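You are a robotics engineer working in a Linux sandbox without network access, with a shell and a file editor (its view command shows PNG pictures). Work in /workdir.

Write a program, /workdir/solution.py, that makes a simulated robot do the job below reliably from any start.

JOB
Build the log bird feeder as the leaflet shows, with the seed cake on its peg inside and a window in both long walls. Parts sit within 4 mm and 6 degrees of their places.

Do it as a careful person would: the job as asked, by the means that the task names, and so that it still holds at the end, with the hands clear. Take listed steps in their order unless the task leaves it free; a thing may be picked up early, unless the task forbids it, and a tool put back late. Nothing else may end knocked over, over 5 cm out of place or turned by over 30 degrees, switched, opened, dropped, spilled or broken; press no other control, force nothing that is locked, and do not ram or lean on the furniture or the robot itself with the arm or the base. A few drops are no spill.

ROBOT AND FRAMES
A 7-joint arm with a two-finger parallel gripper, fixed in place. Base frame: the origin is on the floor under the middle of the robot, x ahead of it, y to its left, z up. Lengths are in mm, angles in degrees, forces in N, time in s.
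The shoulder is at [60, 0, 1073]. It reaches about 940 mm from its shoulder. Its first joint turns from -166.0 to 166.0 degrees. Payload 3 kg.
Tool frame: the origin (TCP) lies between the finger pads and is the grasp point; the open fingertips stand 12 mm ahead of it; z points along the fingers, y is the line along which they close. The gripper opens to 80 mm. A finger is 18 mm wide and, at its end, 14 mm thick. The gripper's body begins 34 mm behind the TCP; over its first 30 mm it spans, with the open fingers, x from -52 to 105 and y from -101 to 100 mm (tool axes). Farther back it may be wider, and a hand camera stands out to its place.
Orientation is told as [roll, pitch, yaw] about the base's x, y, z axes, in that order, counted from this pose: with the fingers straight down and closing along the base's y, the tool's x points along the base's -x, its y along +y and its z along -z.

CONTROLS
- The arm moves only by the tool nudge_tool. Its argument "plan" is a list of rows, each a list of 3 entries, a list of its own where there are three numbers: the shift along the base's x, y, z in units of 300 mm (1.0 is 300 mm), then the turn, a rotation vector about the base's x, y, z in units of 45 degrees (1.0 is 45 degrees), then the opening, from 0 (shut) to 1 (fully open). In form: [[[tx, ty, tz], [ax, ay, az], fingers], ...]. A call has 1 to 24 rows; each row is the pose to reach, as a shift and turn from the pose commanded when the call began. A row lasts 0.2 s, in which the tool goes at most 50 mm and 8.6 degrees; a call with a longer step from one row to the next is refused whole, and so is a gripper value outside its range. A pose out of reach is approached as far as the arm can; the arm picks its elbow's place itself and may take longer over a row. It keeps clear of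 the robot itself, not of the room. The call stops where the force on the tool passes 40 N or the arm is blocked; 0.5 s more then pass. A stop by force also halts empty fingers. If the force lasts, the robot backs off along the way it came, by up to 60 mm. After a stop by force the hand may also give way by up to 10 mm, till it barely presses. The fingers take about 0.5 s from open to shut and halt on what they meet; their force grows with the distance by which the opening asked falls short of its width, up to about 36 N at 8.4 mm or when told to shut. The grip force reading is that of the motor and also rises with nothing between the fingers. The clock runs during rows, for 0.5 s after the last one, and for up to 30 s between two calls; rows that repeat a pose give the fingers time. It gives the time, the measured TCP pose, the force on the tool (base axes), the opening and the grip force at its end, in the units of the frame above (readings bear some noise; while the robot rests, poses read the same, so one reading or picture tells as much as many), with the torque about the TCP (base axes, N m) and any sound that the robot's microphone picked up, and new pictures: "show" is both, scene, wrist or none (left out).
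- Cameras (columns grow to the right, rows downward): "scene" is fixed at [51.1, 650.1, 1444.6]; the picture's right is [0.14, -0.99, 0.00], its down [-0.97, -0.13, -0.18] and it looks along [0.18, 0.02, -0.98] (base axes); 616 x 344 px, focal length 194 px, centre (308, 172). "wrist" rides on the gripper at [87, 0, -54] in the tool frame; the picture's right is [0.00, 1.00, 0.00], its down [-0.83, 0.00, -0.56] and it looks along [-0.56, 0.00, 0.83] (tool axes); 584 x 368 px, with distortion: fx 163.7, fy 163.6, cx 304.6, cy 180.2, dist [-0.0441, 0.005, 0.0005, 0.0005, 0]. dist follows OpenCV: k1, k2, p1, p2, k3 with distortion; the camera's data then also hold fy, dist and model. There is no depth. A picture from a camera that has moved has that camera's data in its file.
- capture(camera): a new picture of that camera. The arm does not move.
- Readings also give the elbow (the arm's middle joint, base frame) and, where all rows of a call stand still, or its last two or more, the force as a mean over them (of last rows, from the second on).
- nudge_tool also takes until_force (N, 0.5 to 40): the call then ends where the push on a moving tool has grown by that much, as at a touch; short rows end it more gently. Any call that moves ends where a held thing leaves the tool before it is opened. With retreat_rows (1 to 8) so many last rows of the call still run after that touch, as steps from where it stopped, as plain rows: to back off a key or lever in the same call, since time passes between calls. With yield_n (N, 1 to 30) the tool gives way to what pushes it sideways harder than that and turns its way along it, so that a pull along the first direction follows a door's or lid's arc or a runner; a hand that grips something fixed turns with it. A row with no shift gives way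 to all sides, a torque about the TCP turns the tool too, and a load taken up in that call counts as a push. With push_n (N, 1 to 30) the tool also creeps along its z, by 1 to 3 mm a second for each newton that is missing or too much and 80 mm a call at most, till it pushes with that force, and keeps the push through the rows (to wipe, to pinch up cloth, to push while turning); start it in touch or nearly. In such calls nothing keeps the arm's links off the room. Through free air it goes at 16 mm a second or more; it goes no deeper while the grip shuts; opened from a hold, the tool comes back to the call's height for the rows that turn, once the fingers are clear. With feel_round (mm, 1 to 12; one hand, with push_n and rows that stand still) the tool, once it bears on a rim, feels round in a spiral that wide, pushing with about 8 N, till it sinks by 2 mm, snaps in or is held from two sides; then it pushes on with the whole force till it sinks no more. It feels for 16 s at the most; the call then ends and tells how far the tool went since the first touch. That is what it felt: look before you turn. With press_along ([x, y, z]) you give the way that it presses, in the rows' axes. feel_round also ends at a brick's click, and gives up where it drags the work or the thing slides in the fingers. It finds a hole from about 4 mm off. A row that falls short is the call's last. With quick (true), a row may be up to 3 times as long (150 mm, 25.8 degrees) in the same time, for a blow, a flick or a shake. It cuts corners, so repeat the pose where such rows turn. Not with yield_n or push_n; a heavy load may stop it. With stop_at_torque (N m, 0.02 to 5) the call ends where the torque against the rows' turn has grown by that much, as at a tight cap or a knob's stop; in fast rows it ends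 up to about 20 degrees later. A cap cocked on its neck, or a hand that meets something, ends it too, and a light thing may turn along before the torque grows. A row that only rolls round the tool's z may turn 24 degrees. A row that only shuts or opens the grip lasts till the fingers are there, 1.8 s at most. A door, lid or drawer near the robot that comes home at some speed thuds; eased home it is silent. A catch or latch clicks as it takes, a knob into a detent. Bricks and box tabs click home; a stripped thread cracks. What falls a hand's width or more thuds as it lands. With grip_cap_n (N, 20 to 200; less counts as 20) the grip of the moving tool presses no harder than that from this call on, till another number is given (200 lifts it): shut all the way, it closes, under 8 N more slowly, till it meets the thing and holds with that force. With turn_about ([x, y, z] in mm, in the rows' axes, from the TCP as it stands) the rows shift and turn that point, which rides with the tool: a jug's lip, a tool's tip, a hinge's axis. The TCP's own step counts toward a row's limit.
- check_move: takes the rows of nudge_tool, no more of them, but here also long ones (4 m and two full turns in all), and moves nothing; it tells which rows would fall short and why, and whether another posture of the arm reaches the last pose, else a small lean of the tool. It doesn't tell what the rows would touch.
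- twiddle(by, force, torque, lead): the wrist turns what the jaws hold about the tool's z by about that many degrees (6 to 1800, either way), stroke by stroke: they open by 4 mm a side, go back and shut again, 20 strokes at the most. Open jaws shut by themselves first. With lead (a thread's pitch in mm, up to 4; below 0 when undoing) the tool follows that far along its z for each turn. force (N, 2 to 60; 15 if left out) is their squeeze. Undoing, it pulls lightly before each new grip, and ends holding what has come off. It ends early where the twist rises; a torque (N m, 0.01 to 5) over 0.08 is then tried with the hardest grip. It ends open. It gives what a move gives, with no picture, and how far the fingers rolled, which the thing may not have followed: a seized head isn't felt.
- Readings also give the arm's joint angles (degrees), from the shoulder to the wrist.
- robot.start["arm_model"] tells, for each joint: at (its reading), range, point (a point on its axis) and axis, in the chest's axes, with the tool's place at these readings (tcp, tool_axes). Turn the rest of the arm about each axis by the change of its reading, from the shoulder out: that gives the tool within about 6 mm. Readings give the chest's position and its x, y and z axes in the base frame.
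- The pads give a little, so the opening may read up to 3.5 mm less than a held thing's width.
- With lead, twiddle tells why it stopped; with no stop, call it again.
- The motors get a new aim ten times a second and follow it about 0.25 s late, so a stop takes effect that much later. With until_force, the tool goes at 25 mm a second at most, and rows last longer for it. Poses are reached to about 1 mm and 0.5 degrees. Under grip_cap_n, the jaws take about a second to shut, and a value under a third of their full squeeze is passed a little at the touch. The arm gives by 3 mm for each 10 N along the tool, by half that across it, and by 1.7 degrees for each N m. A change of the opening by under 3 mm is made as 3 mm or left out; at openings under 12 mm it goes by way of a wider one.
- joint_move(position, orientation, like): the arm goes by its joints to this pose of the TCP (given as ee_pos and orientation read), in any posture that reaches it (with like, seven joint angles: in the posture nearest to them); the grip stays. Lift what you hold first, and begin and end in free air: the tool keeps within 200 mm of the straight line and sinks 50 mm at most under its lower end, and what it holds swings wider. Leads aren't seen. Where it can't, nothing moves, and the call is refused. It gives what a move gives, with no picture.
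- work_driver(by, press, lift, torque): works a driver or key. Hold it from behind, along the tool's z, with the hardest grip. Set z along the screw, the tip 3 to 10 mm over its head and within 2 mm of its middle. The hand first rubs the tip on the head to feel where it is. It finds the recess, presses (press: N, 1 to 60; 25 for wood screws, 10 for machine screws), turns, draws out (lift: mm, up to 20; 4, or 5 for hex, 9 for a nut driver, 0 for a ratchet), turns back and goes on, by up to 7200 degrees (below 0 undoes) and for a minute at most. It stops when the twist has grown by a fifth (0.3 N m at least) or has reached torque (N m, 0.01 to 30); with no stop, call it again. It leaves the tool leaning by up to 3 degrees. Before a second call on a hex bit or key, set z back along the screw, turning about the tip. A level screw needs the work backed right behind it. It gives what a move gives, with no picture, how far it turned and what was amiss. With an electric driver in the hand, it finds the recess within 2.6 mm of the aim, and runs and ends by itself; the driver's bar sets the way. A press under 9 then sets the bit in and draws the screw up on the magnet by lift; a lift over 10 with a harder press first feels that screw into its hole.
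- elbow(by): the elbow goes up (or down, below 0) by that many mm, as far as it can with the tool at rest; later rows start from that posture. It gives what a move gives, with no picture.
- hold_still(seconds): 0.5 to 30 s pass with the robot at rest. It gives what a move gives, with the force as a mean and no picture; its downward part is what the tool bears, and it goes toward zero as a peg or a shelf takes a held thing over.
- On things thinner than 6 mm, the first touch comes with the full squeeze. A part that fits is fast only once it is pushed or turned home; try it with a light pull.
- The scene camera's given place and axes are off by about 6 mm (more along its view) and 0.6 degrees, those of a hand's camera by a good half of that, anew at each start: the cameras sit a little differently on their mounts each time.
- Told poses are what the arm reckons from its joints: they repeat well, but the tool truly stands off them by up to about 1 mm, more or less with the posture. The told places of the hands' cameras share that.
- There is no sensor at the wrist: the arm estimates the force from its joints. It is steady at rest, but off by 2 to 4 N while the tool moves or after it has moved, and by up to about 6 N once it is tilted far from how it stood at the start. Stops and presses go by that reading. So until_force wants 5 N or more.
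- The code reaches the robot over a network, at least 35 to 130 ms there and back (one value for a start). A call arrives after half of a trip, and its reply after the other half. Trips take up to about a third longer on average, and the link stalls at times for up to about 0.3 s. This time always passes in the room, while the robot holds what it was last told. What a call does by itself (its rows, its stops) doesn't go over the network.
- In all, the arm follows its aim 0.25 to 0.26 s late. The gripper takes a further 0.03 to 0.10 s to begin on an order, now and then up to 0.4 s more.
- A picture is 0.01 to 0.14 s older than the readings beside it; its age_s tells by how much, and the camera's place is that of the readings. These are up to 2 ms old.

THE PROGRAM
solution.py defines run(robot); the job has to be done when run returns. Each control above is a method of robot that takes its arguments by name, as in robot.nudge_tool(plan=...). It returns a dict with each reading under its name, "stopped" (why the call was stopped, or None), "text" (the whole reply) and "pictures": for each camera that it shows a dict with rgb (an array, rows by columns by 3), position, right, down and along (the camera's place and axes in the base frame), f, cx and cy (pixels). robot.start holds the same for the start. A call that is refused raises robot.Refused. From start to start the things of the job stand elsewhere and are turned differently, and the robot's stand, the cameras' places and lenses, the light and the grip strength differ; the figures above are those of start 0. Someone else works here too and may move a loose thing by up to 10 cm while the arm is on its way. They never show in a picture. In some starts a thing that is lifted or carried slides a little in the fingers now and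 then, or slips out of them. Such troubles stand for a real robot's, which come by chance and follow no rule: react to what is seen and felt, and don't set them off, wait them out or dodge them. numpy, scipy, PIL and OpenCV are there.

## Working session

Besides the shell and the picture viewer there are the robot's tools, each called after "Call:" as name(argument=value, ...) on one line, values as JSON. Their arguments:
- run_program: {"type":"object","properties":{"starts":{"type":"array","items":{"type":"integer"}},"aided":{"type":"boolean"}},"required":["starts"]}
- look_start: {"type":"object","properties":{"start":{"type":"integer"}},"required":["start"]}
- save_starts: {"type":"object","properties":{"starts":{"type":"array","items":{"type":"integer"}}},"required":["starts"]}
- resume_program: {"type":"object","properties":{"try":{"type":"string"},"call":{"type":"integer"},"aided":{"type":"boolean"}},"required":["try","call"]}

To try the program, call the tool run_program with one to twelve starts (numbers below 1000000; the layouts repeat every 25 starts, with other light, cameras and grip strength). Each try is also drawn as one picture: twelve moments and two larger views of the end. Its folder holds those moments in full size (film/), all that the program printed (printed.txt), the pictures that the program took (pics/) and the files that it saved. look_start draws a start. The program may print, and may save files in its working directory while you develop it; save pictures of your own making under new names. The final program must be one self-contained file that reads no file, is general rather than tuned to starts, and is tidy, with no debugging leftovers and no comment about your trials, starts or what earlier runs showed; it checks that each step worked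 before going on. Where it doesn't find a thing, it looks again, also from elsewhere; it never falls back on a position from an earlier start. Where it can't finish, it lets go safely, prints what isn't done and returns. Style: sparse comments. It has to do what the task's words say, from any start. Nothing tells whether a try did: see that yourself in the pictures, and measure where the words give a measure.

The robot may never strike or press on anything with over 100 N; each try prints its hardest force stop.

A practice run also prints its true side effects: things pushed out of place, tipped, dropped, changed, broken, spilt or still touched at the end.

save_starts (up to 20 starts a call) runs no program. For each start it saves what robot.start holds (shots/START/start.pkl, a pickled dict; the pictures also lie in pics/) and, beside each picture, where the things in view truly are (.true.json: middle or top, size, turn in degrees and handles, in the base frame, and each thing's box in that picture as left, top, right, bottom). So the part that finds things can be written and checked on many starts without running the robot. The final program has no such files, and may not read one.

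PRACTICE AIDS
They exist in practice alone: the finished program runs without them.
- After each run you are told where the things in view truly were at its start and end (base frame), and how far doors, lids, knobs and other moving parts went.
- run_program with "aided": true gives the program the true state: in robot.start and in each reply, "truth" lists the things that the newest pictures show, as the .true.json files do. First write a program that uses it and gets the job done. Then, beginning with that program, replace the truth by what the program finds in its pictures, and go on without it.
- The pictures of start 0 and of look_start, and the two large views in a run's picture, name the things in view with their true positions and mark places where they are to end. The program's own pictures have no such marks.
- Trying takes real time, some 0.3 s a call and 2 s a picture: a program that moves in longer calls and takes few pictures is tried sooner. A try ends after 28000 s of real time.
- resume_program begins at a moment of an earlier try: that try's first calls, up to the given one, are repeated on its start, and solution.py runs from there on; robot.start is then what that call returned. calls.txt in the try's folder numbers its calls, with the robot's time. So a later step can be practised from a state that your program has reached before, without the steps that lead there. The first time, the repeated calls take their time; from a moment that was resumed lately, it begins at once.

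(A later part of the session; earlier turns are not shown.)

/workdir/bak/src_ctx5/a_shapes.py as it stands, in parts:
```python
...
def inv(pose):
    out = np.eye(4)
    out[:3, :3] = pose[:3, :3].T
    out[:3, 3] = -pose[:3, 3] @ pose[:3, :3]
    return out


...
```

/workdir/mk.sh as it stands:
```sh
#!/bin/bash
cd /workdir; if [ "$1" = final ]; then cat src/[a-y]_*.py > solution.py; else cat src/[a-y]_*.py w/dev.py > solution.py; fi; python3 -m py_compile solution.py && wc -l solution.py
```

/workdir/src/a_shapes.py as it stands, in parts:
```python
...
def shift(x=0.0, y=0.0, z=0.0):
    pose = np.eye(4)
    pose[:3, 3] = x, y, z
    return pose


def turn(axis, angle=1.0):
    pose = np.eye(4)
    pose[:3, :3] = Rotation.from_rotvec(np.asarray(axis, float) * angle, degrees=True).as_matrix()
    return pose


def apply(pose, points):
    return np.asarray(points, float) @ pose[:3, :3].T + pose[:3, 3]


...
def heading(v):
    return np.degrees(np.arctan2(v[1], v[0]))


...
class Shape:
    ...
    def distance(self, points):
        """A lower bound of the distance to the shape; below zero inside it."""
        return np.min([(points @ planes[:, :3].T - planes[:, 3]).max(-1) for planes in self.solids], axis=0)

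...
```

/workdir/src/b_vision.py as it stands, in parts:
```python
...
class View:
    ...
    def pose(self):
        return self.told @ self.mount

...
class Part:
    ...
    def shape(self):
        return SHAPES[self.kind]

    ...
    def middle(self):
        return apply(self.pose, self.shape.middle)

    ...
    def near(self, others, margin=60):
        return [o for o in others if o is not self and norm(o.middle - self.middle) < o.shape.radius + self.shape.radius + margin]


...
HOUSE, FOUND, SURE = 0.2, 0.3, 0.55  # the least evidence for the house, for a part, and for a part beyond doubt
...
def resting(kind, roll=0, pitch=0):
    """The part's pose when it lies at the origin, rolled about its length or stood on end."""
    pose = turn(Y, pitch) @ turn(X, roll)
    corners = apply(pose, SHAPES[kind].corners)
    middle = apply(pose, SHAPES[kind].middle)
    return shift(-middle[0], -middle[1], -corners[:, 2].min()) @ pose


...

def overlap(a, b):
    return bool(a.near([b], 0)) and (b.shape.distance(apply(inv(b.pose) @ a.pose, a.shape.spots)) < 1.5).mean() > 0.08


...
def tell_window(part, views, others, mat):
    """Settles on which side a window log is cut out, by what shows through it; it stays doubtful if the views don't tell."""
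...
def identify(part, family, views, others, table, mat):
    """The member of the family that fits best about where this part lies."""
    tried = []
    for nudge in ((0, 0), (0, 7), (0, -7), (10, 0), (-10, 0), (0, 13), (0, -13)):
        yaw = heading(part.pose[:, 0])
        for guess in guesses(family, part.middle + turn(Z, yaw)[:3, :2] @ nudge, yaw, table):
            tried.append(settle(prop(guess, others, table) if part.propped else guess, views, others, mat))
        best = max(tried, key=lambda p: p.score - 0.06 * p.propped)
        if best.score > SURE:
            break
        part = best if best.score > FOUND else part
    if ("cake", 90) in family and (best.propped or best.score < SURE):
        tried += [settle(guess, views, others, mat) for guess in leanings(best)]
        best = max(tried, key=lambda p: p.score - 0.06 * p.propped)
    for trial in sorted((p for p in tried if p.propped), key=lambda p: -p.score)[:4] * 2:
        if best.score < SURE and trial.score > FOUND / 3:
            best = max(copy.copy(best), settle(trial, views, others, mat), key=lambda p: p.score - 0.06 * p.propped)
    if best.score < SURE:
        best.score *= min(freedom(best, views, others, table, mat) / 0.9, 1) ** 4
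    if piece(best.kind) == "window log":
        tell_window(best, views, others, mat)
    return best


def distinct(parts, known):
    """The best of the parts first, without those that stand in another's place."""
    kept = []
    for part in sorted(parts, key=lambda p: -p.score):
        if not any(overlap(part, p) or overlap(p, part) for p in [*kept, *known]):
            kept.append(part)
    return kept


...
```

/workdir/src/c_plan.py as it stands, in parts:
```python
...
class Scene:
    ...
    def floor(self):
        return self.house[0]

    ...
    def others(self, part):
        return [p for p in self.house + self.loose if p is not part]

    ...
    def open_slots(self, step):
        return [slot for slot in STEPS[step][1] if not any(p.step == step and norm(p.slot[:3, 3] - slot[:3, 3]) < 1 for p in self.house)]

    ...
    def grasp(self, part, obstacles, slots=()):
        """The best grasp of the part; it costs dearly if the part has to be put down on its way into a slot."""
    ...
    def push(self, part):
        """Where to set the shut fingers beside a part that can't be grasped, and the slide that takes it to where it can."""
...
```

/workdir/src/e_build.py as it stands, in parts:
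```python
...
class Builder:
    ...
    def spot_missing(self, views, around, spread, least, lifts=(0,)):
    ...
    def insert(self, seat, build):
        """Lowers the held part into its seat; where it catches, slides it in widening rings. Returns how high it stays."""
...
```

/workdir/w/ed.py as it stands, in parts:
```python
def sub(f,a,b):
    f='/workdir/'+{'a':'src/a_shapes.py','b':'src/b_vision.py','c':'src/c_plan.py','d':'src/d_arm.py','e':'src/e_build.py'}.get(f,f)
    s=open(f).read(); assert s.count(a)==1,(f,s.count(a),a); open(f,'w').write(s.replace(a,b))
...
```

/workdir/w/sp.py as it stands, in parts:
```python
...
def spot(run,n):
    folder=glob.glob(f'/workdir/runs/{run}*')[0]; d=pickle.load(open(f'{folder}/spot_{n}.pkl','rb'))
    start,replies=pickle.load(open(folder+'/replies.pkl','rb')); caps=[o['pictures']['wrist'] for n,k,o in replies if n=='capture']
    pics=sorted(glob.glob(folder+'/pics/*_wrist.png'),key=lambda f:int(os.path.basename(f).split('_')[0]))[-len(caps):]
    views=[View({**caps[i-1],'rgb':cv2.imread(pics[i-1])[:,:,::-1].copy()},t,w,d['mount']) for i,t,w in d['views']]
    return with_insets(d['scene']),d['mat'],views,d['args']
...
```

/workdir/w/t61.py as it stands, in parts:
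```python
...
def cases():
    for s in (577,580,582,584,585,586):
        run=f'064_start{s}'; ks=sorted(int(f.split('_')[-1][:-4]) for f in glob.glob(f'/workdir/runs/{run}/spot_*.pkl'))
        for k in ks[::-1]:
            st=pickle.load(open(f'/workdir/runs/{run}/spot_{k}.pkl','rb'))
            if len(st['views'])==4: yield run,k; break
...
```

```bash
cd /workdir; sed -n 268,312p src/e_build.py; sed -n 95,232p src/a_shapes.py; cat w/sp.py; cat w/ed.py; ls runs/*/spot_*.pkl | cut -d/ -f2 | cut -c1-3 | sort | uniq -c; nproc; free -g
```

```text
            fit([trial], [view], others, (10, 7, 5), (0.02, *slack[1:]), tool[:3, :3])
            fit([trial], [view], others, (5, 4, 3, 2, 1.5), slack, tool[:3, :3])
            trial.score = evidence([trial], [view], others, self.mat)
            trials.append(trial)
            if max(p.score for p in trials) > max(0.68 - 0.05 * len(trials), FOUND + 0.12):
                break
        best = max(trials, key=lambda p: p.score + 0.04 * (p is trials[0]) - norm(p.middle - trials[0].middle) / 900)
        before, part.score = apply(tool @ self.held, best.shape.skin), best.score
        if not self.sure_of_hold():
            return True
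        part.pose, self.held = best.pose, inv(tool) @ best.pose
        return norm(best.skin - before).max() < 8

    def slot_pose(self, step, slot, view):
        """Where the slot is, going by the parts that it rests on."""
        scene, supports = self.scene, self.scene.supports(step)
        if not supports:
            return scene.floor.pose @ slot
        for part in supports:
            fit([part], [view], scene.others(part), (2, 1.5, 1.2), (0.15, 0.15, 0.02, 1e-3, 0.02, 0.1), part.pose[:3, :3])
        nominal = np.array([apply(p.slot, X * apply(inv(p.slot), slot[:3, 3])[0]) for p in supports])
        actual = np.array([apply(p.pose @ inv(p.slot), point) for p, point in zip(supports, nominal)])
        yaw = heading(actual[1] - actual[0]) - heading(nominal[1] - nominal[0])
        return shift(*actual.mean(0)) @ turn(Z, yaw) @ shift(*-nominal.mean(0)) @ slot

    def supported(self, step, view):
        """False if the picture belies a part that this step rests on."""
        scene = self.scene
        shown = [p for p in scene.supports(step) if len(visible_edges(p, view, scene.others(p))) > 120]
        return self.confirmed == len(scene.house) or all(evidence([p], [view], scene.others(p), self.mat) > HOUSE / 2 for p in shown)

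    # ---- handling

    def pick(self, grasp):
        """Takes the part up; False if it has to be planned anew."""
        arm, scene, part = self.arm, self.scene, grasp.part
        arm.opening, planned = grasp.opening, part.pose @ grasp.tool
        if not self.travel(moved(planned, 55 * Z)):
            return self.back_off(planned, part.middle)
        view = arm.look()
        if not self.still_there(part, view):
            scene.loose.remove(part)
        gone = self.review(view, 230) if part in scene.loose else [part]
        if gone:
            return self.back_off(planned, gone[0].middle)
            solids += [box((0, d * half), ys, (z - 1.4 * s, z + 6 * s)) + ramp(d) for d in (1, -1)]
        else:
            solids.append(box((9.5 - notch, notch - 9.5), ys, zs) + bevels)
    return solids


def feet(half, notch, width, depth):
    spans = ((-half, -notch - 9.8), (9.8 - notch, notch - 9.8), (notch + 9.8, half))
    return [box(xs, (-width, width), (0, depth)) for xs in spans]


class Shape:
    """A union of coloured convex solids, with sample points on its edges and faces."""

    def __init__(self, *groups, rings=(), spacing=3.0):
        self.solids = [np.array(s, float) for _, solids in groups for s in solids]
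        hues = [hue for hue, solids in groups for _ in solids]
        edges, faces, corners, skin = [], [], [], []
        for planes, hue in zip(self.solids, hues):
            ends = []
            for i, j, a, b in self.segments(planes):
                ends += [a, b]
                count = max(1, round(norm(b - a) / spacing))
                along = (b - a) / norm(b - a)
                points = a + np.outer((np.arange(count) + 0.5) / count, b - a)
                edges += [(p, along, planes[i, :3], planes[j, :3]) for p in points[self.creased(points, planes[i, :3], along)]]
            corners += ends
            faces += [(p, side[:3], hue) for side in planes for p in self.face_points(planes, side, np.array(ends), 7, 14)]
            skin += [self.face_points(planes, side, np.array(ends), spacing, 200) for side in planes]
        for centre, radius in rings:
            for a in np.arange(12) * np.pi / 6:
                out = np.array([np.cos(a), np.sin(a), 0])
                edges.append((centre + radius * out, np.cross(Z, out), Z, -out))
        self.points, self.along, self.left, self.right = (np.array(column) for column in zip(*edges))
        self.rounded = (self.left * self.right).sum(1) > 0.92
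        self.spots, self.normals, self.hues = (np.array(column) for column in zip(*faces))
        self.corners = np.unique(np.round(corners, 2), axis=0)
        self.skin = np.vstack(skin + [self.points, self.corners]).astype(np.float32)
        self.low, self.high = self.corners.min(0), self.corners.max(0)
        self.middle = (self.low + self.high) / 2
        self.radius = norm(self.corners - self.middle).max()

    @staticmethod
    def segments(planes):
        for i, j in itertools.combinations(range(len(planes)), 2):
            along = np.cross(planes[i, :3], planes[j, :3])
            if norm(along) < 1e-6:
                continue
            along /= norm(along)
            point = np.linalg.solve([planes[i, :3], planes[j, :3], along], [planes[i, 3], planes[j, 3], 0])
            room, rate = planes[:, 3] - planes[:, :3] @ point, planes[:, :3] @ along
            if (room[abs(rate) < 1e-9] < -1e-6).any():
                continue
            first, last = (room[rate < -1e-9] / rate[rate < -1e-9]).max(), (room[rate > 1e-9] / rate[rate > 1e-9]).min()
            if last - first > 0.4:
                yield i, j, point + first * along, point + last * along

    def creased(self, points, normal, along):
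        angles = (np.arange(48) + 0.5) * np.pi / 24
        circle = np.outer(np.cos(angles), normal) + np.outer(np.sin(angles), np.cross(along, normal))
        filled = (self.distance(points[:, None] + 0.15 * circle) < 1e-6).mean(1)
        return (abs(filled - 0.5) > 0.03) & (filled < 0.97)

    def face_points(self, planes, side, corners, spacing, most):
        corners = corners[abs(corners @ side[:3] - side[3]) < 1e-4]
        if len(corners) < 3:
            return np.zeros((0, 3))
        u = np.cross(side[:3], Y if abs(side[0]) > 0.9 else X)
        axes = np.array([u, np.cross(side[:3], u)]) / norm(u)
        flat = corners @ axes.T
        ticks = [a + (b - a) * (np.arange(n) + 0.5) / n
                 for a, b in zip(flat.min(0), flat.max(0)) for n in [int(np.clip((b - a) / spacing, 1, most))]]
        points = np.array(list(itertools.product(*ticks))) @ axes + side[:3] * side[3]
        points = points[(points @ planes[:, :3].T < planes[:, 3] + 1e-4).all(1)]
        return points[self.distance(points + 0.3 * side[:3]) > 0]

    def distance(self, points):
        """A lower bound of the distance to the shape; below zero inside it."""
        return np.min([(points @ planes[:, :3].T - planes[:, 3]).max(-1) for planes in self.solids], axis=0)

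    def hides(self, points, eye):
        hidden = np.zeros(len(points), bool)
        rays = eye - points
        rays[abs(rays) < 1e-9] = 1e-9
        a, b = (self.low - points) / rays, (self.high - points) / rays
        near = np.nonzero(np.maximum(np.minimum(a, b).max(1), 0) <= np.maximum(a, b).min(1) + 1e-6)[0]
        points, rays = points[near], rays[near] / norm(rays[near])[:, None]
        for planes in self.solids if len(near) else ():
            rate = rays @ planes[:, :3].T
            reach = (planes[:, 3] - 0.03 - points @ planes[:, :3].T) / np.where(abs(rate) < 1e-9, 1e-9, rate)
            enter, leave = np.where(rate < -1e-9, reach, -1e9).max(1), np.where(rate > -1e-9, reach, 1e9).min(1)
            hidden[near] |= (enter < leave) & (leave > 0.4)
        return hidden


# ---------------------------------------------------------------- the kit

PALE, BOARD, RUST, DARK, SEED, RED, GREEN, MAT, PAPER = range(9)
SLOPE = 24.0


def gable_solids():
    solids = feet(82.8, 58, 9, 6)
    for d in (1, -1):
        roof = [plane((d * np.tan(np.radians(SLOPE)), 0, 1), (d * 82.8, 0, 15.6))]
        solids += [box((0, d * 82.8), (-9, 9), (6, 35.6)) + roof, box((d * 7.6, d * 82.8), (-9, 9), (35.6, 60)) + roof]
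    return solids


def roof_solids():
    spans = ((-81.8, -48.35), (-39.65, 39.65), (48.35, 81.8))
    return ([box(xs, (-52.8, -20.4), (0, 6.5)) for xs in [(-81.8, 81.8)]] + [box(xs, (-20.4, -8.8), (0, 6.5)) for xs in spans]
            + [box((-81.8, 81.8), (-8.8, 52.8), (0, 6.5))])


# Each part has x along its length and its origin under its middle; the floor's is under the cake's peg.
SHAPES = {
    "floor": Shape((BOARD, [box((-90, 90), (-105, 75), (0, 14.9))]),
                   (RUST, [s for y in (44, -44) for s in log_solids(166, 58, y=y, z=16, sides=(1,))]),
                   (PALE, [cone(0, 0, (14.9, 34.5), 3.9)] + [cone(x, -88, (14.9, 26.7), 2.9) for x in (40, -40)])),
    "cake": Shape((SEED, [cone(0, 0, (0, 23.5), 24.8, sides=30)]), rings=[(z * Z, 5.3) for z in (0, 23.5)]),
    "pinched cake": Shape((SEED, [cone(0, 0, (0.3, 23.5), 24.8, sides=30, squash=0.955)]), rings=[(z * Z, 5.1) for z in (0, 23.5)]),
    "short log": Shape((PALE, log_solids(138, 44))),
    "notch-up log": Shape((RUST, log_solids(166, 58, window=1))),
    "notch-down log": Shape((RUST, log_solids(166, 58, window=-1))),
    "perch": Shape((GREEN, [s for x in (40, -40) for s in (cone(x, 0, (0, 31.8), 7.9), cone(x, 0, (31.8, 34.9), 7.9, 4.9))]
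                    + [box((-40, 40), (-4.8, 4.8), (18.6, 28.6))])),
    "gable": Shape((RUST, gable_solids()), (PALE, [cone(x, 0, (30, 47.6), 3) for x in (45, -45)])),
    "ridge": Shape((RED, feet(85.5, 44, 6.8, 7.6) + [box((-85.5, 85.5), (-6.8, 6.8), (7.6, 39.6))])),
    "roof half": Shape((DARK, roof_solids()), (PALE, [box((-81.3, 81.3), (11.3, 22.6), (6.5, 19.4))])),
    "leaflet": Shape((PAPER, [box((-210, 210), (0, 300), (5, 265))
                              + [plane((0, d * 3 ** 0.5, 1), (0, 150, 264.8)) for d in (1, -1)]]), spacing=4),
}


def piece(kind):
    """The two kinds of window log are one piece, either way up."""
    return "window log" if kind.startswith("notch") else kind
from st import *
def spot(run,n):
    folder=glob.glob(f'/workdir/runs/{run}*')[0]; d=pickle.load(open(f'{folder}/spot_{n}.pkl','rb'))
    start,replies=pickle.load(open(folder+'/replies.pkl','rb')); caps=[o['pictures']['wrist'] for n,k,o in replies if n=='capture']
    pics=sorted(glob.glob(folder+'/pics/*_wrist.png'),key=lambda f:int(os.path.basename(f).split('_')[0]))[-len(caps):]
    views=[View({**caps[i-1],'rgb':cv2.imread(pics[i-1])[:,:,::-1].copy()},t,w,d['mount']) for i,t,w in d['views']]
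    return with_insets(d['scene']),d['mat'],views,d['args']
if __name__=='__main__':
    sc,mat,views,args=spot(sys.argv[1],sys.argv[2]); print(args)
    crop=tuple(map(int,os.environ.get('C','20,280,150,450').split(',')))
    sheet([overlay(v,[],2,crop) for v in views[:4]],2,'a.png')
def sub(f,a,b):
    f='/workdir/'+{'a':'src/a_shapes.py','b':'src/b_vision.py','c':'src/c_plan.py','d':'src/d_arm.py','e':'src/e_build.py'}.get(f,f)
    s=open(f).read(); assert s.count(a)==1,(f,s.count(a),a); open(f,'w').write(s.replace(a,b))
def between(f,a,b,new):
    f='/workdir/'+{'a':'src/a_shapes.py','b':'src/b_vision.py','c':'src/c_plan.py','d':'src/d_arm.py','e':'src/e_build.py'}.get(f,f)
    s=open(f).read(); assert s.count(a)==1,(f,s.count(a),a); i=s.index(a); j=s.index(b,i+1) if b else len(s); open(f,'w').write(s[:i]+new+s[j:])
      1 030
     17 031
     50 033
     21 034
     20 037
     10 038
      9 039
      3 040
     28 041
      2 042
     19 043
     15 044
     21 045
      3 046
      3 047
      7 048
     10 049
     30 050
     24 051
      7 053
      4 054
     31 055
     40 056
      2 059
     19 060
     33 063
    120 064
2
               total        used        free      shared  buff/cache   available
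Mem:               3           0           3           0           0           3
Swap:              0           0           0
```

```bash
cd /workdir; cp -r src bak/src_ctx15a
python3 - <<'E'
import sys; sys.path.insert(0,'w')
from ed import *
sub('b','''def overlap(a, b):
    return bool(a.near([b], 0)) and (b.shape.distance(apply(inv(b.pose) @ a.pose, a.shape.spots)) < 1.5).mean() > 0.08
''','''def overlap(a, b, depth):
    """Whether a good share of what lies this deep under the faces of `a` is at or in `b`."""
    points = apply(inv(b.pose) @ a.pose, a.shape.spots - depth * a.shape.normals)
    return bool(a.near([b], 0)) and (b.shape.distance(points) < 1.5).mean() > 0.08
''')
sub('b','''    """The best of the parts first, without those that stand in another's place."""
    kept = []
    for part in sorted(parts, key=lambda p: -p.score):
        if not any(overlap(part, p) or overlap(p, part) for p in [*kept, *known]):
''','''    """The best of the parts first, without those that stand in another's place; only well-seen ones may touch another."""
    kept = []
    for part in sorted(parts, key=lambda p: -p.score):
        depth = 5 * (part.score > FOUND + 0.1)
        if not any(overlap(part, p, depth) or overlap(p, part, depth) for p in [*kept, *known]):
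''')
E
cat w/st.py; cat > w/t63.py <<'E'
from sp import *
import sp,st
G=distinct.__globals__; new=G['overlap']
old=lambda a,b,d: new(a,b,0)
B=Builder.__new__(Builder); B.stood=[]
files=sorted(f for pat in sys.argv[1:] for f in glob.glob(f'/workdir/runs/{pat}*/spot_*.pkl'))
for f in files:
    run,n=f.split('/')[3],f.split('_')[-1][:-4]
    try: sc,mat,views,args=spot(run,n)
    except Exception as e: print(run,n,'skip',repr(e)[:60]); continue
    if args[1]>1000: continue
    B.scene,B.mat=sc,mat
    hit=[]
    def spy(a,b,d):
        r=new(a,b,d)
        if d and not r and new(a,b,0): hit.append(1)
        return r
    G['overlap']=spy; b=B.spot_missing(views,*args)
    D=lambda r:[(p.kind,p.middle.round(),round(p.score,2)) for p in r]
    if hit:
        G['overlap']=old; a=B.spot_missing(views,*args)
        print(run,n,len(views),'OLD',D(a),'NEW',D(b),flush=True)
    else: print(run,n,'same',flush=True)
E
cd w; (timeout 560 python3 t63.py 064_start577 064_start582 06[03] 059 056 055 > /tmp/o1.txt 2>&1 &  timeout 560 python3 t63.py 04 05[0-4] > /tmp/o2.txt 2>&1; wait); grep -c same /tmp/o1.txt /tmp/o2.txt; grep -hv same /tmp/o1.txt /tmp/o2.txt | cut -c1-330
```

```text
from show import *
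import types
_m=types.ModuleType('sol'); _m.__dict__.update(globals()); sys.modules['sol']=_m
def scene_at(run,i,step):
    folder=glob.glob(f'/workdir/runs/{run}*')[0]; rec=pickle.load(open(folder+'/rec.pkl','rb')); r=rec[i]
    sc=pickle.load(open(f'{folder}/cp_{step}.pkl','rb'))['scene']; old=sc.house
    sc.house=[Part(k,q) for k,q,w in r['parts'] if w=='house']; sc.loose=[Part(k,q) for k,q,w in r['parts'] if w!='house']
    for p,o in zip(sc.house,old): p.step,p.slot=o.step,o.slot
    for p in sc.house+sc.loose: p.pose[:3,:3]=Rotation.from_matrix(p.pose[:3,:3]).as_matrix()
    me=[p for p,(k,q,w) in zip(sc.loose,[x for x in r['parts'] if x[2]!='house']) if w=='me']
    return sc,(me or [None])[0],r
def GD(t): return "at %s dir %s close %s" % (t[:3, 3].round(), t[:3, 2], t[:3, 1])
def with_insets(sc):
    g=sc.ground; g.insets=(cv2.distanceTransform(np.uint8(g.mat), cv2.DIST_L2, 5)-cv2.distanceTransform(np.uint8(~g.mat), cv2.DIST_L2, 5))*6; return sc
/tmp/o1.txt:144
/tmp/o2.txt:163
063_start585 2 4 OLD [('cake', array([539., 382., 775.]), 0.74)] NEW [('cake', array([539., 382., 775.]), 0.74)]
064_start577 11 4 OLD [] NEW [('cake', array([370., 406., 766.]), 0.71)]
064_start577 4 4 OLD [] NEW [('cake', array([369., 405., 766.]), 0.7)]
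064_start582 15 4 OLD [] NEW [('cake', array([361., 424., 774.]), 0.76)]
064_start582 8 4 OLD [] NEW [('cake', array([361., 424., 774.]), 0.76)]
```

```bash
cd /workdir; cat > w/t64.py <<'E'
from t61 import *
import time
GD=lambda t:"at %s dir %s close %s" % (t[:3, 3].round(), t[:3, 2], t[:3, 1])
def plan(sc,p):
    sc.loose.append(p); slots=sc.open_slots(0); t=time.time()
    g=sc.grasp(p,sc.others(p),slots)
    if g.tool is None: g=sc.push(p)
    sc.loose.remove(p)
    return 'NONE' if g.tool is None else "%.1f %s open %s slide %s"%(g.cost,GD(inv(sc.floor.pose)@p.pose@g.tool),g.opening,None if g.slide is None else (g.slide@sc.floor.pose[:3,:3]).round())
if __name__=='__main__':
  for run,k in cases():
    st,V=spot(run,k); sc,mat=st['scene'],st['mat']
    B=Builder.__new__(Builder); B.stood=[]; B.scene,B.mat=sc,mat
    p=B.spot_missing(V,*st['args'])[0]
    print(run,apply(inv(sc.floor.pose),p.middle).round(),plan(sc,p),flush=True)
  for x,y in [(29,0),(28,8),(28,-10),(35,10),(45,10),(60,0),(80,10),(-29,0),(-35,-10),(-50,10),(0,-79),(70,-79),(0,80)]:
    p=Part('cake',sc.floor.pose@shift(x,y,14.9),True); print('flat',x,y,plan(sc,p),flush=True)
  for x,y,yaw in [(-32,12,0),(-32,12,45),(-32,12,90),(-17,10,90),(0,21,0),(50,0,0),(50,0,90),(50,20,0),(30,-20,20),(0,-66,0),(0,-80,90)]:
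    p=Part('cake',sc.floor.pose@shift(x,y,14.9)@turn(Z,yaw)@resting('cake',90),True); print('rim',x,y,yaw,plan(sc,p),flush=True)
E
cd w; timeout 560 python3 t64.py; grep -v "^ *[0-9]* *[0-9]* *[0-9]*     " ../runs/064_start581/log.txt | tail -22 | cut -c1-200
```

```text
064_start577 [-61. -10.  25.] 6.2 at [-61. -11.  30.] dir [ 0.02 -0.1  -0.99] close [-1.    0.   -0.02] open 72 slide None
064_start580 [42. -5. 26.] 6.2 at [42. -5. 31.] dir [ 0.06 -0.18 -0.98] close [-0.89 -0.46  0.03] open 56 slide None
064_start582 [  9. -64.  33.] 4.9 at [  8. -65.  38.] dir [ 0.02  0.33 -0.94] close [-0.99 -0.1  -0.05] open 72 slide None
064_start584 [31. 10. 27.] 3.3 at [31. 10. 32.] dir [ 0.02  0.01 -1.  ] close [ 0.97 -0.24  0.02] open 72 slide None
064_start585 [-54.  -1.  26.] 3.2 at [-54.  -1.  31.] dir [ 0.07 -0.2  -0.98] close [-0.95 -0.32  0.  ] open 56 slide None
064_start586 [40.  1. 26.] 3.2 at [40.  1. 32.] dir [-0.08 -0.13 -0.99] close [ 0.83 -0.56  0.01] open 56 slide None
flat 29 0 6.2 at [29. -0. 32.] dir [ 0.09  0.15 -0.98] close [ 0.87 -0.5  -0.  ] open 56 slide None
flat 28 8 6.2 at [28.  8. 32.] dir [ 0.04  0.17 -0.98] close [ 0.97 -0.26 -0.  ] open 72 slide None
flat 28 -10 3.2 at [ 28. -10.  32.] dir [-0.04  0.17 -0.98] close [ 0.97  0.26 -0.  ] open 72 slide None
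flat 35 10 3.2 at [35. 10. 32.] dir [ 0.04  0.17 -0.98] close [ 0.97 -0.26 -0.  ] open 56 slide None
flat 45 10 3.2 at [45. 10. 32.] dir [ 0.04  0.17 -0.98] close [ 0.97 -0.26 -0.  ] open 56 slide None
flat 60 0 3.2 at [60. -0. 32.] dir [-0.    0.17 -0.98] close [ 1.  0. -0.] open 72 slide None
flat 80 10 3.2 at [80. 10. 32.] dir [-0.    0.17 -0.98] close [ 1.  0. -0.] open 72 slide None
flat -29 0 6.2 at [-29.  -0.  32.] dir [-0.09 -0.15 -0.98] close [ 0.87 -0.5  -0.  ] open 56 slide None
flat -35 -10 3.2 at [-35. -10.  32.] dir [ 0.04  0.17 -0.98] close [ 0.97 -0.26 -0.  ] open 72 slide None
flat -50 10 3.2 at [-50.  10.  32.] dir [ 0.04  0.17 -0.98] close [ 0.97 -0.26 -0.  ] open 56 slide None
flat 0 -79 NONE
flat 70 -79 3.2 at [ 70. -79.  32.] dir [ 0.04  0.17 -0.98] close [ 0.97 -0.26 -0.  ] open 64 slide None
flat 0 80 3.2 at [-0. 80. 32.] dir [-0.    0.17 -0.98] close [ 1.  0. -0.] open 72 slide None
rim -32 12 0 21.8 at [-32.  12.  45.] dir [-0.    0.34 -0.94] close [ 1.  0. -0.] open 56 slide None
rim -32 12 45 16.7 at [-32.  12.  45.] dir [ 0. -0. -1.] close [-0.71 -0.71 -0.  ] open 72 slide None
rim -32 12 90 16.7 at [-32.  12.  45.] dir [ 0. -0. -1.] close [-0. -1. -0.] open 72 slide None
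rim -17 10 90 16.7 at [-17.  10.  45.] dir [ 0. -0. -1.] close [-0. -1. -0.] open 72 slide None
rim 0 21 0 16.4 at [ 0. 21. 45.] dir [-0.    0.17 -0.98] close [ 1.  0. -0.] open 72 slide None
rim 50 0 0 17.4 at [50. -0. 45.] dir [-0.    0.17 -0.98] close [ 1.  0. -0.] open 56 slide None
rim 50 0 90 16.7 at [50. -0. 45.] dir [ 0. -0. -1.] close [-0. -1. -0.] open 72 slide None
rim 50 20 0 16.4 at [50. 20. 45.] dir [-0.    0.17 -0.98] close [ 1.  0. -0.] open 72 slide None
rim 30 -20 20 17.4 at [ 30. -20.  45.] dir [-0.06  0.16 -0.98] close [ 0.94  0.34 -0.  ] open 72 slide None
rim 0 -66 0 16.4 at [ -0. -66.  45.] dir [-0.    0.17 -0.98] close [ 1.  0. -0.] open 72 slide None
rim 0 -80 90 16.7 at [ -0. -80.  45.] dir [ 0. -0. -1.] close [-0. -1. -0.] open 72 slide None
  16   24   34 pick cake [532. 200. 806.] c6.9 at [ 0.  0. 17.] dir [-0.    0.34 -0.94] close [-1. -0.  0.] open 72
  19   40   48   there False cake 0.75 [ 0.  0. -0. -0.  0. -0.]
  19   40   48   BACK OFF [ 45.1    0.1  -31.84  -0.13  -0.2    0.3 ] 72.2
  20   41   49   SEARCH [('cake', 1)] [532.38 200.24 805.92]
  23   49   56   there True perch 0.52 [-1.61  1.29  0.   -0.    0.    1.16]
  23   49   56    spotted 1 (260, 0.55, (0,)) [('cake', array([568., 166., 752.]), 0.72, array([-0., -0.,  1.]), False)]
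  23   49   56   SEARCHED [('cake', array([568., 166., 752.]), 0.72, array([-0., -0.,  1.]), False)] missing []
  23   49   56   PICK FAILED 72.2
  23   49   56 pick cake [568. 166. 752.] c3.2 at [ 0.  0. 17.] dir [-0.15 -0.09 -0.98] close [-0.5   0.87  0.  ] open 72
  25   51   59   there True cake 0.69 [-0.4  -0.41 -0.   -0.    0.    0.  ]
  25   51   59   there True ridge 0.69 [ 0.51  0.62 -0.    0.   -0.   -0.03]
  25   51   59   there True perch 0.66 [-0.14  1.44  0.   -0.    0.    1.63]
  30   58   65 STOP stopped in row 3: the held thing left the tool; the commanded pose is now the measured one [566.6, 165.8, 757.8] [-2.4, 0.3, 0.6] 46.8
  34   65   74   held 0.31 [-0.79  0.38 -1.28  1.03  0.33  0.06] w 46.8
  34   65   74   SLID cake 0.31 [-0.79  0.38 -1.28  1.03  0.33  0.06]
  34   65   74 #### DROP [-2. -1. 73.]
  38   70   79   SEARCH [('cake', 1)] [328.86 316.49 825.28]
  40   73   83    spotted 1 (260, 0.55, (0,)) []
  46   82   95    spotted 4 (260, 0.4, (0, 25, 60, 95)) [('cake', array([358., 331., 780.]), 0.58, array([ 0.26,  0.97, -0.  ]), True)]
  46   82   95   SEARCHED [('cake', array([358., 331., 780.]), 0.58, array([ 0.26,  0.97, -0.  ]), True)] missing []
  46   82   95 #### LANDED [(array([-32.,  12.,  40.]), 90)]
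  47   92  107 END pics 11
```

```bash
cd /workdir; cat > w/t65.py <<'E'
from t64 import *
st,V=spot('064_start581',int(sys.argv[1])); sc,mat=st['scene'],st['mat']
B=Builder.__new__(Builder); B.stood=[]; B.scene,B.mat=sc,mat
p=B.spot_missing(V,*st['args'])[0]
print(inv(sc.floor.pose)@p.pose,plan(sc,p))
p.pose=p.pose@turn(Z,heading(p.pose[2])-90)
print(inv(sc.floor.pose)@p.pose,plan(sc,p))
E
cd w; ls ../runs/064_start581/spot*; python3 t65.py 4; grep -n -A3 "^def heading" ../src/a_shapes.py
```

```text
../runs/064_start581/spot_1.pkl
../runs/064_start581/spot_2.pkl
../runs/064_start581/spot_3.pkl
56:def heading(v):
57-    return np.degrees(np.arctan2(v[1], v[0]))
58-
59-Traceback (most recent call last):
  File "/workdir/w/t65.py", line 2, in <module>
    st,V=spot('064_start581',int(sys.argv[1])); sc,mat=st['scene'],st['mat']
         ~~~~^^^^^^^^^^^^^^^^^^^^^^^^^^^^^^^^^
  File "/workdir/w/t61.py", line 8, in spot
    st=pickle.load(open(f'/workdir/runs/{run}/spot_{k}.pkl','rb'))
                   ~~~~^^^^^^^^^^^^^^^^^^^^^^^^^^^^^^^^^^^^^^^^^^
FileNotFoundError: [Errno 2] No such file or directory: '/workdir/runs/064_start581/spot_4.pkl'
```

```bash
cd /workdir/w; python3 t65.py 3
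```

```text
[[  0.37  -0.1    0.92 -42.69]
 [  0.89  -0.24  -0.38  16.3 ]
 [  0.26   0.97  -0.    39.65]
 [  0.     0.     0.     1.  ]] NONE
[[  0.38   0.     0.92 -42.69]
 [  0.92  -0.    -0.38  16.3 ]
 [  0.     1.    -0.    39.65]
 [  0.     0.     0.     1.  ]] 16.7 at [-32.  12.  45.] dir [-0.  0. -1.] close [-0.38 -0.92 -0.  ] open 72 slide None
```

```bash
cd /workdir; python3 - <<'E'
import sys; sys.path.insert(0,'w')
from ed import *
sub('b','''        tell_window(best, views, others, mat)
    return best
''','''        tell_window(best, views, others, mat)
    if best.kind == "cake" and best.propped:
        best.pose = best.pose @ turn(Z, heading(best.pose[2]) - 90)
    return best
''')
E
echo "skip=060 until=0 exp=exp_cake.py rim=0 drops=5" > dev.txt; ./mk.sh
```

```text
2072 solution.py
```

Call:
run_program(starts=[575,576,577,578,579,580,581,582,583,584,585,586])

```text
start 575: the program ran to its end; ended at 400 s after 247 calls; force stops 0; side effects: none; picture: runs/065_start575/film.png
truly, at the start (base frame, mm): feeder floor middle [406.0, 503.0, 758.0], turned -131.0 degrees; seed cake middle [406.0, 289.0, 752.0], turned -23.0 degrees; short log middle [-73.0, 679.0, 752.0], turned -158.0 degrees; short log middle [3.0, 605.0, 752.0], turned -137.0 degrees; window log middle [73.0, 826.0, 752.0], turned 77.0 degrees; window log middle [143.0, 739.0, 752.0], turned 43.0 degrees; short log middle [58.0, 553.0, 752.0], turned 76.0 degrees; short log middle [217.0, 349.0, 752.0], turned -69.0 degrees; window log middle [175.0, 691.0, 752.0], turned 50.0 degrees; window log middle [222.0, 680.0, 752.0], turned 45.0 degrees; short log middle [126.0, 504.0, 752.0], turned 52.0 degrees; short log middle [146.0, 456.0, 752.0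], turned 47.0 degrees; gable middle [253.0, 642.0, 764.0], turned -135.0 degrees; roof half middle [552.0, 381.0, 750.0], turned -38.0 degrees; gable middle [297.0, 624.0, 764.0], turned 46.0 degrees; roof half middle [725.0, 306.0, 750.0], turned -110.0 degrees
truly, at the end (base frame, mm): feeder floor middle [406.0, 503.0, 758.0], turned -131.0 degrees; seed cake middle [417.0, 493.0, 768.0], turned 176.0 degrees; short log middle [-73.0, 679.0, 752.0], turned -158.0 degrees; short log middle [3.0, 605.0, 752.0], turned -137.0 degrees; window log middle [73.0, 826.0, 752.0], turned 77.0 degrees; window log middle [143.0, 739.0, 752.0], turned 43.0 degrees; short log middle [58.0, 553.0, 752.0], turned 76.0 degrees; short log middle [217.0, 349.0, 752.0], turned -69.0 degrees; window log middle [175.0, 691.0, 752.0], turned 50.0 degrees; window log middle [222.0, 680.0, 752.0], turned 45.0 degrees; short log middle [126.0, 504.0, 752.0], turned 52.0 degrees; short log middle [146.0, 456.0, 752.0], turned 47.0 degrees; gable middle [253.0, 642.0, 764.0], turned -135.0 degrees; roof half middle [552.0, 381.0, 750.0], turned -38.0 degrees; gable middle [297.0, 624.0, 764.0], turned 46.0 degrees; roof half middle [725.0, 306.0, 750.0], turned -110.0 degrees
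solution.py:2031: UserWarning: Gimbal lock detected. Setting third angle to zero since it is not possible to uniquely determine all angles.
  c = before(s, *a, **k) if before else None
The bird feeder is built.
real 582 s, 72 pictures

start 576: the program ran to its end; ended at 180 s after 113 calls; force stops 0; side effects: none; picture: runs/065_start576/film.png
truly, at the start (base frame, mm): 
truly, at the end (base frame, mm): 
solution.py:2031: UserWarning: Gimbal lock detected. Setting third angle to zero since it is not possible to uniquely determine all angles.
  c = before(s, *a, **k) if before else None
Stopped: the hand can't get at a cake. Not built in: 1 x cake.
real 306 s, 32 pictures

start 577: the program ran to its end; ended at 459 s after 268 calls; force stops 0; side effects: none; picture: runs/065_start577/film.png
truly, at the start (base frame, mm): 
truly, at the end (base frame, mm): 
The bird feeder is built.
real 697 s, 77 pictures

start 578: the program ran to its end; ended at 216 s after 147 calls; force stops 0; side effects: none; picture: runs/065_start578/film.png
truly, at the start (base frame, mm): feeder floor middle [530.0, 122.0, 758.0], turned 90.0 degrees; seed cake middle [664.0, -88.0, 752.0], turned -11.0 degrees; short log middle [215.0, 404.0, 752.0], turned 51.0 degrees; short log middle [215.0, 333.0, 752.0], turned 48.0 degrees; window log middle [381.0, 658.0, 752.0], turned 68.0 degrees; window log middle [413.0, 543.0, 752.0], turned 62.0 degrees; short log middle [129.0, 424.0, 752.0], turned 30.0 degrees; short log middle [282.0, 268.0, 752.0], turned 18.0 degrees; window log middle [404.0, 429.0, 752.0], turned 51.0 degrees; window log middle [434.0, 397.0, 752.0], turned 45.0 degrees; short log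 middle [345.0, 215.0, 752.0], turned 48.0 degrees; short log middle [378.0, 195.0, 752.0], turned 45.0 degrees; gable middle [471.0, 384.0, 764.0], turned 43.0 degrees; roof half middle [748.0, 32.0, 750.0], turned -34.0 degrees; gable middle [671.0, 277.0, 764.0], turned -42.0 degrees; roof half middle [945.0, -9.0, 750.0], turned -50.0 degrees
truly, at the end (base frame, mm): feeder floor middle [530.0, 122.0, 758.0], turned 90.0 degrees; seed cake middle [513.0, 102.0, 779.0], turned -35.0 degrees; short log middle [215.0, 404.0, 752.0], turned 51.0 degrees; short log middle [215.0, 333.0, 752.0], turned 48.0 degrees; window log middle [381.0, 658.0, 752.0], turned 68.0 degrees; window log middle [413.0, 543.0, 752.0], turned 62.0 degrees; short log middle [129.0, 424.0, 752.0], turned 30.0 degrees; short log middle [282.0, 268.0, 752.0], turned 18.0 degrees; window log middle [404.0, 429.0, 752.0], turned 51.0 degrees; window log middle [434.0, 397.0, 752.0], turned 45.0 degrees; short log middle [345.0, 215.0, 752.0], turned 48.0 degrees; short log middle [378.0, 195.0, 752.0], turned 45.0 degrees; gable middle [471.0, 384.0, 764.0], turned 43.0 degrees; roof half middle [748.0, 32.0, 750.0], turned -34.0 degrees; gable middle [671.0, 277.0, 764.0], turned -42.0 degrees; roof half middle [945.0, -9.0, 750.0], turned -50.0 degrees
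Stopped: the hand can't get at a cake. Not built in: 1 x cake.
real 341 s, 41 pictures

start 579: the program ran to its end; ended at 288 s after 202 calls; force stops 0; side effects: none; picture: runs/065_start579/film.png
truly, at the start (base frame, mm): feeder floor middle [359.0, 496.0, 758.0], turned 100.0 degrees; seed cake middle [436.0, 322.0, 752.0], turned 129.0 degrees; short log middle [-99.0, 311.0, 752.0], turned -34.0 degrees; short log middle [-145.0, 571.0, 752.0], turned 47.0 degrees; window log middle [-2.0, 735.0, 752.0], turned -82.0 degrees; window log middle [-23.0, 501.0, 752.0], turned 97.0 degrees; short log middle [52.0, 351.0, 752.0], turned 83.0 degrees; short log middle [197.0, 337.0, 752.0], turned 104.0 degrees; window log middle [24.0, 543.0, 752.0], turned 90.0 degrees; window log middle [70.0, 549.0, 752.0], turned 96.0 degrees; short log middle [118.0, 339.0, 752.0], turned 101.0 degrees; short log middle [301.0, 297.0, 752.0], turned 139.0 degrees; gable middle [120.0, 526.0, 764.0], turned -85.0 degrees; roof half middle [545.0, 508.0, 750.0], turned 0.0 degrees; gable middle [202.0, 584.0, 764.0], turned 76.0 degrees; roof half middle [675.0, 584.0, 750.0], turned 176.0 degrees
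truly, at the end (base frame, mm): feeder floor middle [359.0, 496.0, 758.0], turned 100.0 degrees; seed cake middle [345.0, 493.0, 768.0], turned 39.0 degrees; short log middle [-99.0, 311.0, 752.0], turned -34.0 degrees; short log middle [-145.0, 571.0, 752.0], turned 47.0 degrees; window log middle [-2.0, 735.0, 752.0], turned -82.0 degrees; window log middle [-23.0, 501.0, 752.0], turned 97.0 degrees; short log middle [52.0, 351.0, 752.0], turned 83.0 degrees; short log middle [197.0, 337.0, 752.0], turned 104.0 degrees; window log middle [24.0, 543.0, 752.0], turned 90.0 degrees; window log middle [70.0, 549.0, 752.0], turned 96.0 degrees; short log middle [118.0, 339.0, 752.0], turned 101.0 degrees; short log middle [301.0, 297.0, 752.0], turned 139.0 degrees; gable middle [120.0, 526.0, 764.0], turned -85.0 degrees; roof half middle [545.0, 508.0, 750.0], turned 0.0 degrees; gable middle [202.0, 584.0, 764.0], turned 76.0 degrees; roof half middle [675.0, 584.0, 750.0], turned 176.0 degrees
solution.py:2031: UserWarning: Gimbal lock detected. Setting third angle to zero since it is not possible to uniquely determine all angles.
  c = before(s, *a, **k) if before else None
The bird feeder is built.
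real 471 s, 54 pictures

start 580: the program ran to its end; ended at 390 s after 247 calls; force stops 0; side effects: none; picture: runs/065_start580/film.png
truly, at the start (base frame, mm): 
truly, at the end (base frame, mm): 
solution.py:2031: UserWarning: Gimbal lock detected. Setting third angle to zero since it is not possible to uniquely determine all angles.
  c = before(s, *a, **k) if before else None
The bird feeder is built.
real 548 s, 65 pictures

start 581: the program ran to its end; ended at 56 s after 27 calls; force stops 0; side effects: none; picture: runs/065_start581/film.png
truly, at the start (base frame, mm): 
truly, at the end (base frame, mm): 
Stopped: the hand can't get at a cake. Not built in: 1 x cake.
real 107 s, 7 pictures

start 582: the program ran to its end; ended at 332 s after 224 calls; force stops 0; side effects: none; picture: runs/065_start582/film.png
truly, at the start (base frame, mm): 
truly, at the end (base frame, mm): 
The bird feeder is built.
real 483 s, 60 pictures

start 583: the program ran to its end; ended at 315 s after 219 calls; force stops 0; side effects: none; picture: runs/065_start583/film.png
truly, at the start (base frame, mm): feeder floor middle [429.0, 286.0, 758.0], turned -43.0 degrees; seed cake middle [577.0, 243.0, 752.0], turned -45.0 degrees; short log middle [134.0, 589.0, 752.0], turned 46.0 degrees; short log middle [165.0, 548.0, 752.0], turned 40.0 degrees; window log middle [302.0, 738.0, 752.0], turned 73.0 degrees; window log middle [204.0, 813.0, 752.0], turned 56.0 degrees; short log middle [203.0, 522.0, 752.0], turned 45.0 degrees; short log middle [225.0, 482.0, 752.0], turned 41.0 degrees; window log middle [332.0, 635.0, 752.0], turned 45.0 degrees; window log middle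 [368.0, 603.0, 752.0], turned 45.0 degrees; short log middle [94.0, 660.0, 752.0], turned 69.0 degrees; short log middle [305.0, 432.0, 752.0], turned -85.0 degrees; gable middle [387.0, 570.0, 764.0], turned 45.0 degrees; roof half middle [710.0, 303.0, 750.0], turned -49.0 degrees; gable middle [529.0, 539.0, 764.0], turned 95.0 degrees; roof half middle [767.0, 115.0, 750.0], turned -5.0 degrees
truly, at the end (base frame, mm): feeder floor middle [429.0, 286.0, 758.0], turned -43.0 degrees; seed cake middle [439.0, 297.0, 768.0], turned -114.0 degrees; short log middle [134.0, 589.0, 752.0], turned 46.0 degrees; short log middle [165.0, 548.0, 752.0], turned 40.0 degrees; window log middle [302.0, 738.0, 752.0], turned 73.0 degrees; window log middle [204.0, 813.0, 752.0], turned 56.0 degrees; short log middle [203.0, 522.0, 752.0], turned 45.0 degrees; short log middle [225.0, 482.0, 752.0], turned 41.0 degrees; window log middle [332.0, 635.0, 752.0], turned 45.0 degrees; window log middle [368.0, 603.0, 752.0], turned 45.0 degrees; short log middle [94.0, 660.0, 752.0], turned 69.0 degrees; short log middle [305.0, 432.0, 752.0], turned -85.0 degrees; gable middle [387.0, 570.0, 764.0], turned 45.0 degrees; roof half middle [710.0, 303.0, 750.0], turned -49.0 degrees; gable middle [529.0, 538.0, 764.0], turned 95.0 degrees; roof half middle [767.0, 115.0, 750.0], turned -5.0 degrees
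The bird feeder is built.
real 460 s, 60 pictures

start 584: the program ran to its end; ended at 319 s after 191 calls; force stops 0; side effects: none; picture: runs/065_start584/film.png
truly, at the start (base frame, mm): 
truly, at the end (base frame, mm): 
solution.py:2031: UserWarning: Gimbal lock detected. Setting third angle to zero since it is not possible to uniquely determine all angles.
  c = before(s, *a, **k) if before else None
Stopped: the hand can't get at a cake. Not built in: 1 x cake.
real 449 s, 56 pictures

start 585: the program ran to its end; ended at 60 s after 33 calls; force stops 0; side effects: none; picture: runs/065_start585/film.png
truly, at the start (base frame, mm): 
truly, at the end (base frame, mm): 
Stopped: the hand can't get at a cake. Not built in: 1 x cake.
real 130 s, 6 pictures

start 586: the program ran to its end; ended at 237 s after 150 calls; force stops 0; side effects: none; picture: runs/065_start586/film.png
truly, at the start (base frame, mm): 
truly, at the end (base frame, mm): 
Stopped: the hand can't get at a cake. Not built in: 1 x cake.
real 350 s, 39 pictures
```

```bash
cd /workdir; for d in runs/065_*; do echo == $d; grep -E '####|FAILED|DRAG|END' $d/log.txt | sed 's/array//g' | cut -c16-120 | tr '\n' ';' | sed 's/####//g; s/  */ /g'; echo; done; for s in 581 585; do tail -12 runs/065_start$s/log.txt | cut -c1-200; done
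```

```text
== runs/065_start575
 DROP [21. 13. 73.]; LANDED [(([ 34., -11., 40.]), 90)]; PICK FAILED 80.0; DROP [-20. -33. 73.]; LANDED [(([-127., -33., 12.]), 0)]; DROP [ 14. -51. 73.]; LANDED [(([ 0., -59., 35.]), 24)]; DROP [-0. 0. 73.]; LANDED []; DROP [ -7. -38. 73.]; LANDED [(([ -8., -68., 33.]), 18)];END pics 72;
== runs/065_start576
 DROP [ 19. -48. 55.]; LANDED [(([ 19., -59., 36.]), 27)]; PICK FAILED 72.0; DROP [ 3. -1. 55.]; LANDED [(([ 30., -11., 39.]), 90)]; DROP [-42. 32. 55.]; LANDED [(([-42., 12., 39.]), 90)];END pics 32;
== runs/065_start577
 DROP [-1. -1. 73.]; LANDED [(([-23., -5., 37.]), 30)]; DROP [-1. -1. 73.]; LANDED []; DROP [-32. -3. 73.]; LANDED [(([-32., -4., 27.]), 3)]; DROP [ 18. -13. 73.]; LANDED [(([40., -1., 26.]), 3)]; DROP [ -5. -13. 73.]; LANDED [(([-61., -7., 25.]), 4)]; PICK FAILED 72.0;END pics 77;
== runs/065_start578
 DROP [-8. 10. 55.]; LANDED [(([-9., 16., 39.]), 34)]; DROP [ 3. 39. 55.]; LANDED [(([ 4., 29., 35.]), 23)]; TRAVEL FAILED [470.46 16.24 832.41 -16.36 10.2 0.1 ] [500.94 19.85 832.61 -11.95 9.8 0.3 ] [; PICK FAILED 72.2; DROP [-11. 13. 55.]; LANDED [(([-20., 2., 39.]), 36)]; PICK FAILED 71.9;END pics 41;
== runs/065_start579
 DROP [-1. 57. 73.]; LANDED [(([-23., 143., 12.]), 0)]; DROP [16. 18. 73.]; LANDED [(([29., -5., 26.]), 3)]; DROP [-11. 30. 73.]; LANDED [(([-153., 5., 22.]), 89)]; DROP [-18. -35. 73.]; LANDED [(([-16., 24., 34.]), 18)]; DROP [ 5. -48. 73.]; LANDED [(([ 6., -47., 38.]), 2)];END pics 54;
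== runs/065_start580
 DROP [ 6. 2. 55.]; LANDED [(([19., 14., 36.]), 30)]; DROP [40. 16. 55.]; LANDED [(([42., -7., 26.]), 2)]; PICK FAILED 79.9; DROP [ 2. -2. 55.]; LANDED [(([ 7., -2., 40.]), 33)]; DROP [-12. 2. 55.]; LANDED [(([-24., 4., 39.]), 90)]; PICK FAILED 79.9; DROP [-34. -1. 55.]; LANDED [(([-33., -1., 27.]), 3)];END pics 65;
== runs/065_start581
 DROP [-2. -1. 73.]; LANDED [(([-27., -10., 35.]), 28)];END pics 7;
== runs/065_start582
 DROP [ 1. 10. 55.]; LANDED [(([19., 14., 37.]), 30)]; DROP [-4. 6. 55.]; LANDED [(([-14., 14., 38.]), 33)]; DROP [ 14. -39. 55.]; LANDED [(([ 13., -25., 34.]), 19)]; DROP [ 45. -21. 55.]; LANDED [(([ 45., -18., 32.]), 16)]; DROP [ 0. -5. 55.]; LANDED [(([-19., -10., 38.]), 33)];END pics 60;
== runs/065_start583
 DROP [18. 9. 73.]; LANDED [(([112., -14., 17.]), 27)]; PICK FAILED 72.0; DROP [ 4. 31. 73.]; LANDED [(([ 4., 30., 36.]), 21)]; DROP [ 6. 31. 73.]; LANDED [(([ 6., 29., 35.]), 20)]; DROP [-29. -52. 73.]; LANDED [(([ -6., -63., 35.]), 17)]; DROP [-5. -5. 73.]; LANDED [(([-60., -2., 27.]), 2)];END pics 60;
== runs/065_start584
 DROP [ 31. -11. 55.]; LANDED [(([31., 2., 26.]), 1)]; DROP [-10. -20. 55.]; LANDED [(([-18., -9., 38.]), 33)]; DROP [-44. -8. 55.]; LANDED [(([-44., -7., 25.]), 2)]; DROP [-25. -53. 55.]; LANDED [(([ 15., -82., 38.]), 90)]; DROP [ 9. 4. 55.]; LANDED [(([33., -8., 26.]), 2)];END pics 56;
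== runs/065_start585
 PICK FAILED 79.9; DROP [-12. 58. 73.]; LANDED [(([ -5., 152., 20.]), 89)];END pics 6;
== runs/065_start586
 PICK FAILED 80.0; DROP [ 1. 32. 55.]; LANDED [(([ 2., 45., 39.]), 1)]; DROP [40. 1. 55.]; LANDED [(([39., 0., 26.]), 3)]; DROP [35. 45. 55.]; LANDED [(([20., 23., 34.]), 20)]; DROP [-24. -20. 55.]; LANDED [(([-28., -3., 37.]), 24)];END pics 39;
   3    4    4   straighten [61.8, -16.5, -9.6, 137.3, -3.3, 59.2, 2.4] [52.3, -16.2, -0.5, 137.3, -0.4, 59.0, 0.3]
   4    4   18 pick cake [485. 271. 752.] c3.2 at [ 0.  0. 17.] dir [-0.17  0.04 -0.98] close [0.26 0.97 0.  ] open 72
   6   14   29   there True cake 0.62 [ 0.31 -0.38 -0.    0.    0.    0.  ]
  14   28   53   held 0.46 [-0.26  0.77 -3.2   1.35  0.34  0.07] w 47.8
  14   28   53 #### DROP [-2. -1. 73.]
  18   33   60   SEARCH [('cake', 1)] [329.03 317.43 825.06]
  20   36   65    spotted 1 (260, 0.55, (0,)) []
  26   45   87    spotted 4 (260, 0.4, (0, 25, 60, 95)) [('cake', array([338., 342., 776.]), 0.65, array([0.  , 0.47, 0.88]), True)]
  26   45   87   SEARCHED [('cake', array([338., 342., 776.]), 0.65, array([0.  , 0.47, 0.88]), True)] missing []
  26   45   87 #### LANDED [(array([-27., -10.,  35.]), 28)]
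  27   56  107 END pics 7
  16   31   58    spotted 1 (260, 0.55, (0,)) []
  16   31   58   SEARCHED [] missing []
  16   31   58   PICK FAILED 79.9
  16   31   59 pick cake [542. 149. 752.] c3.2 at [ 0.  0. 17.] dir [-0.17  0.04 -0.98] close [0.26 0.97 0.  ] open 72
  18   33   63   there True cake 0.57 [ 0.3   0.52 -0.    0.    0.    0.  ]
  26   45   87   held 0.49 [ 0.04  0.29 -1.33  0.42  0.6   0.12] w 47.5
  26   45   87 #### DROP [-12.  58.  73.]
  30   50   95   SEARCH [('cake', 1)] [484.06 431.62 825.45]
  32   51  100    spotted 1 (260, 0.55, (0,)) [('cake', array([521., 518., 760.]), 0.78, array([0.  , 1.  , 0.01]), True)]
  32   51  100   SEARCHED [('cake', array([521., 518., 760.]), 0.78, array([0.  , 1.  , 0.01]), True)] missing []
  32   51  100 #### LANDED [(array([ -5., 152.,  20.]), 89)]
  33   60  130 END pics 6
```

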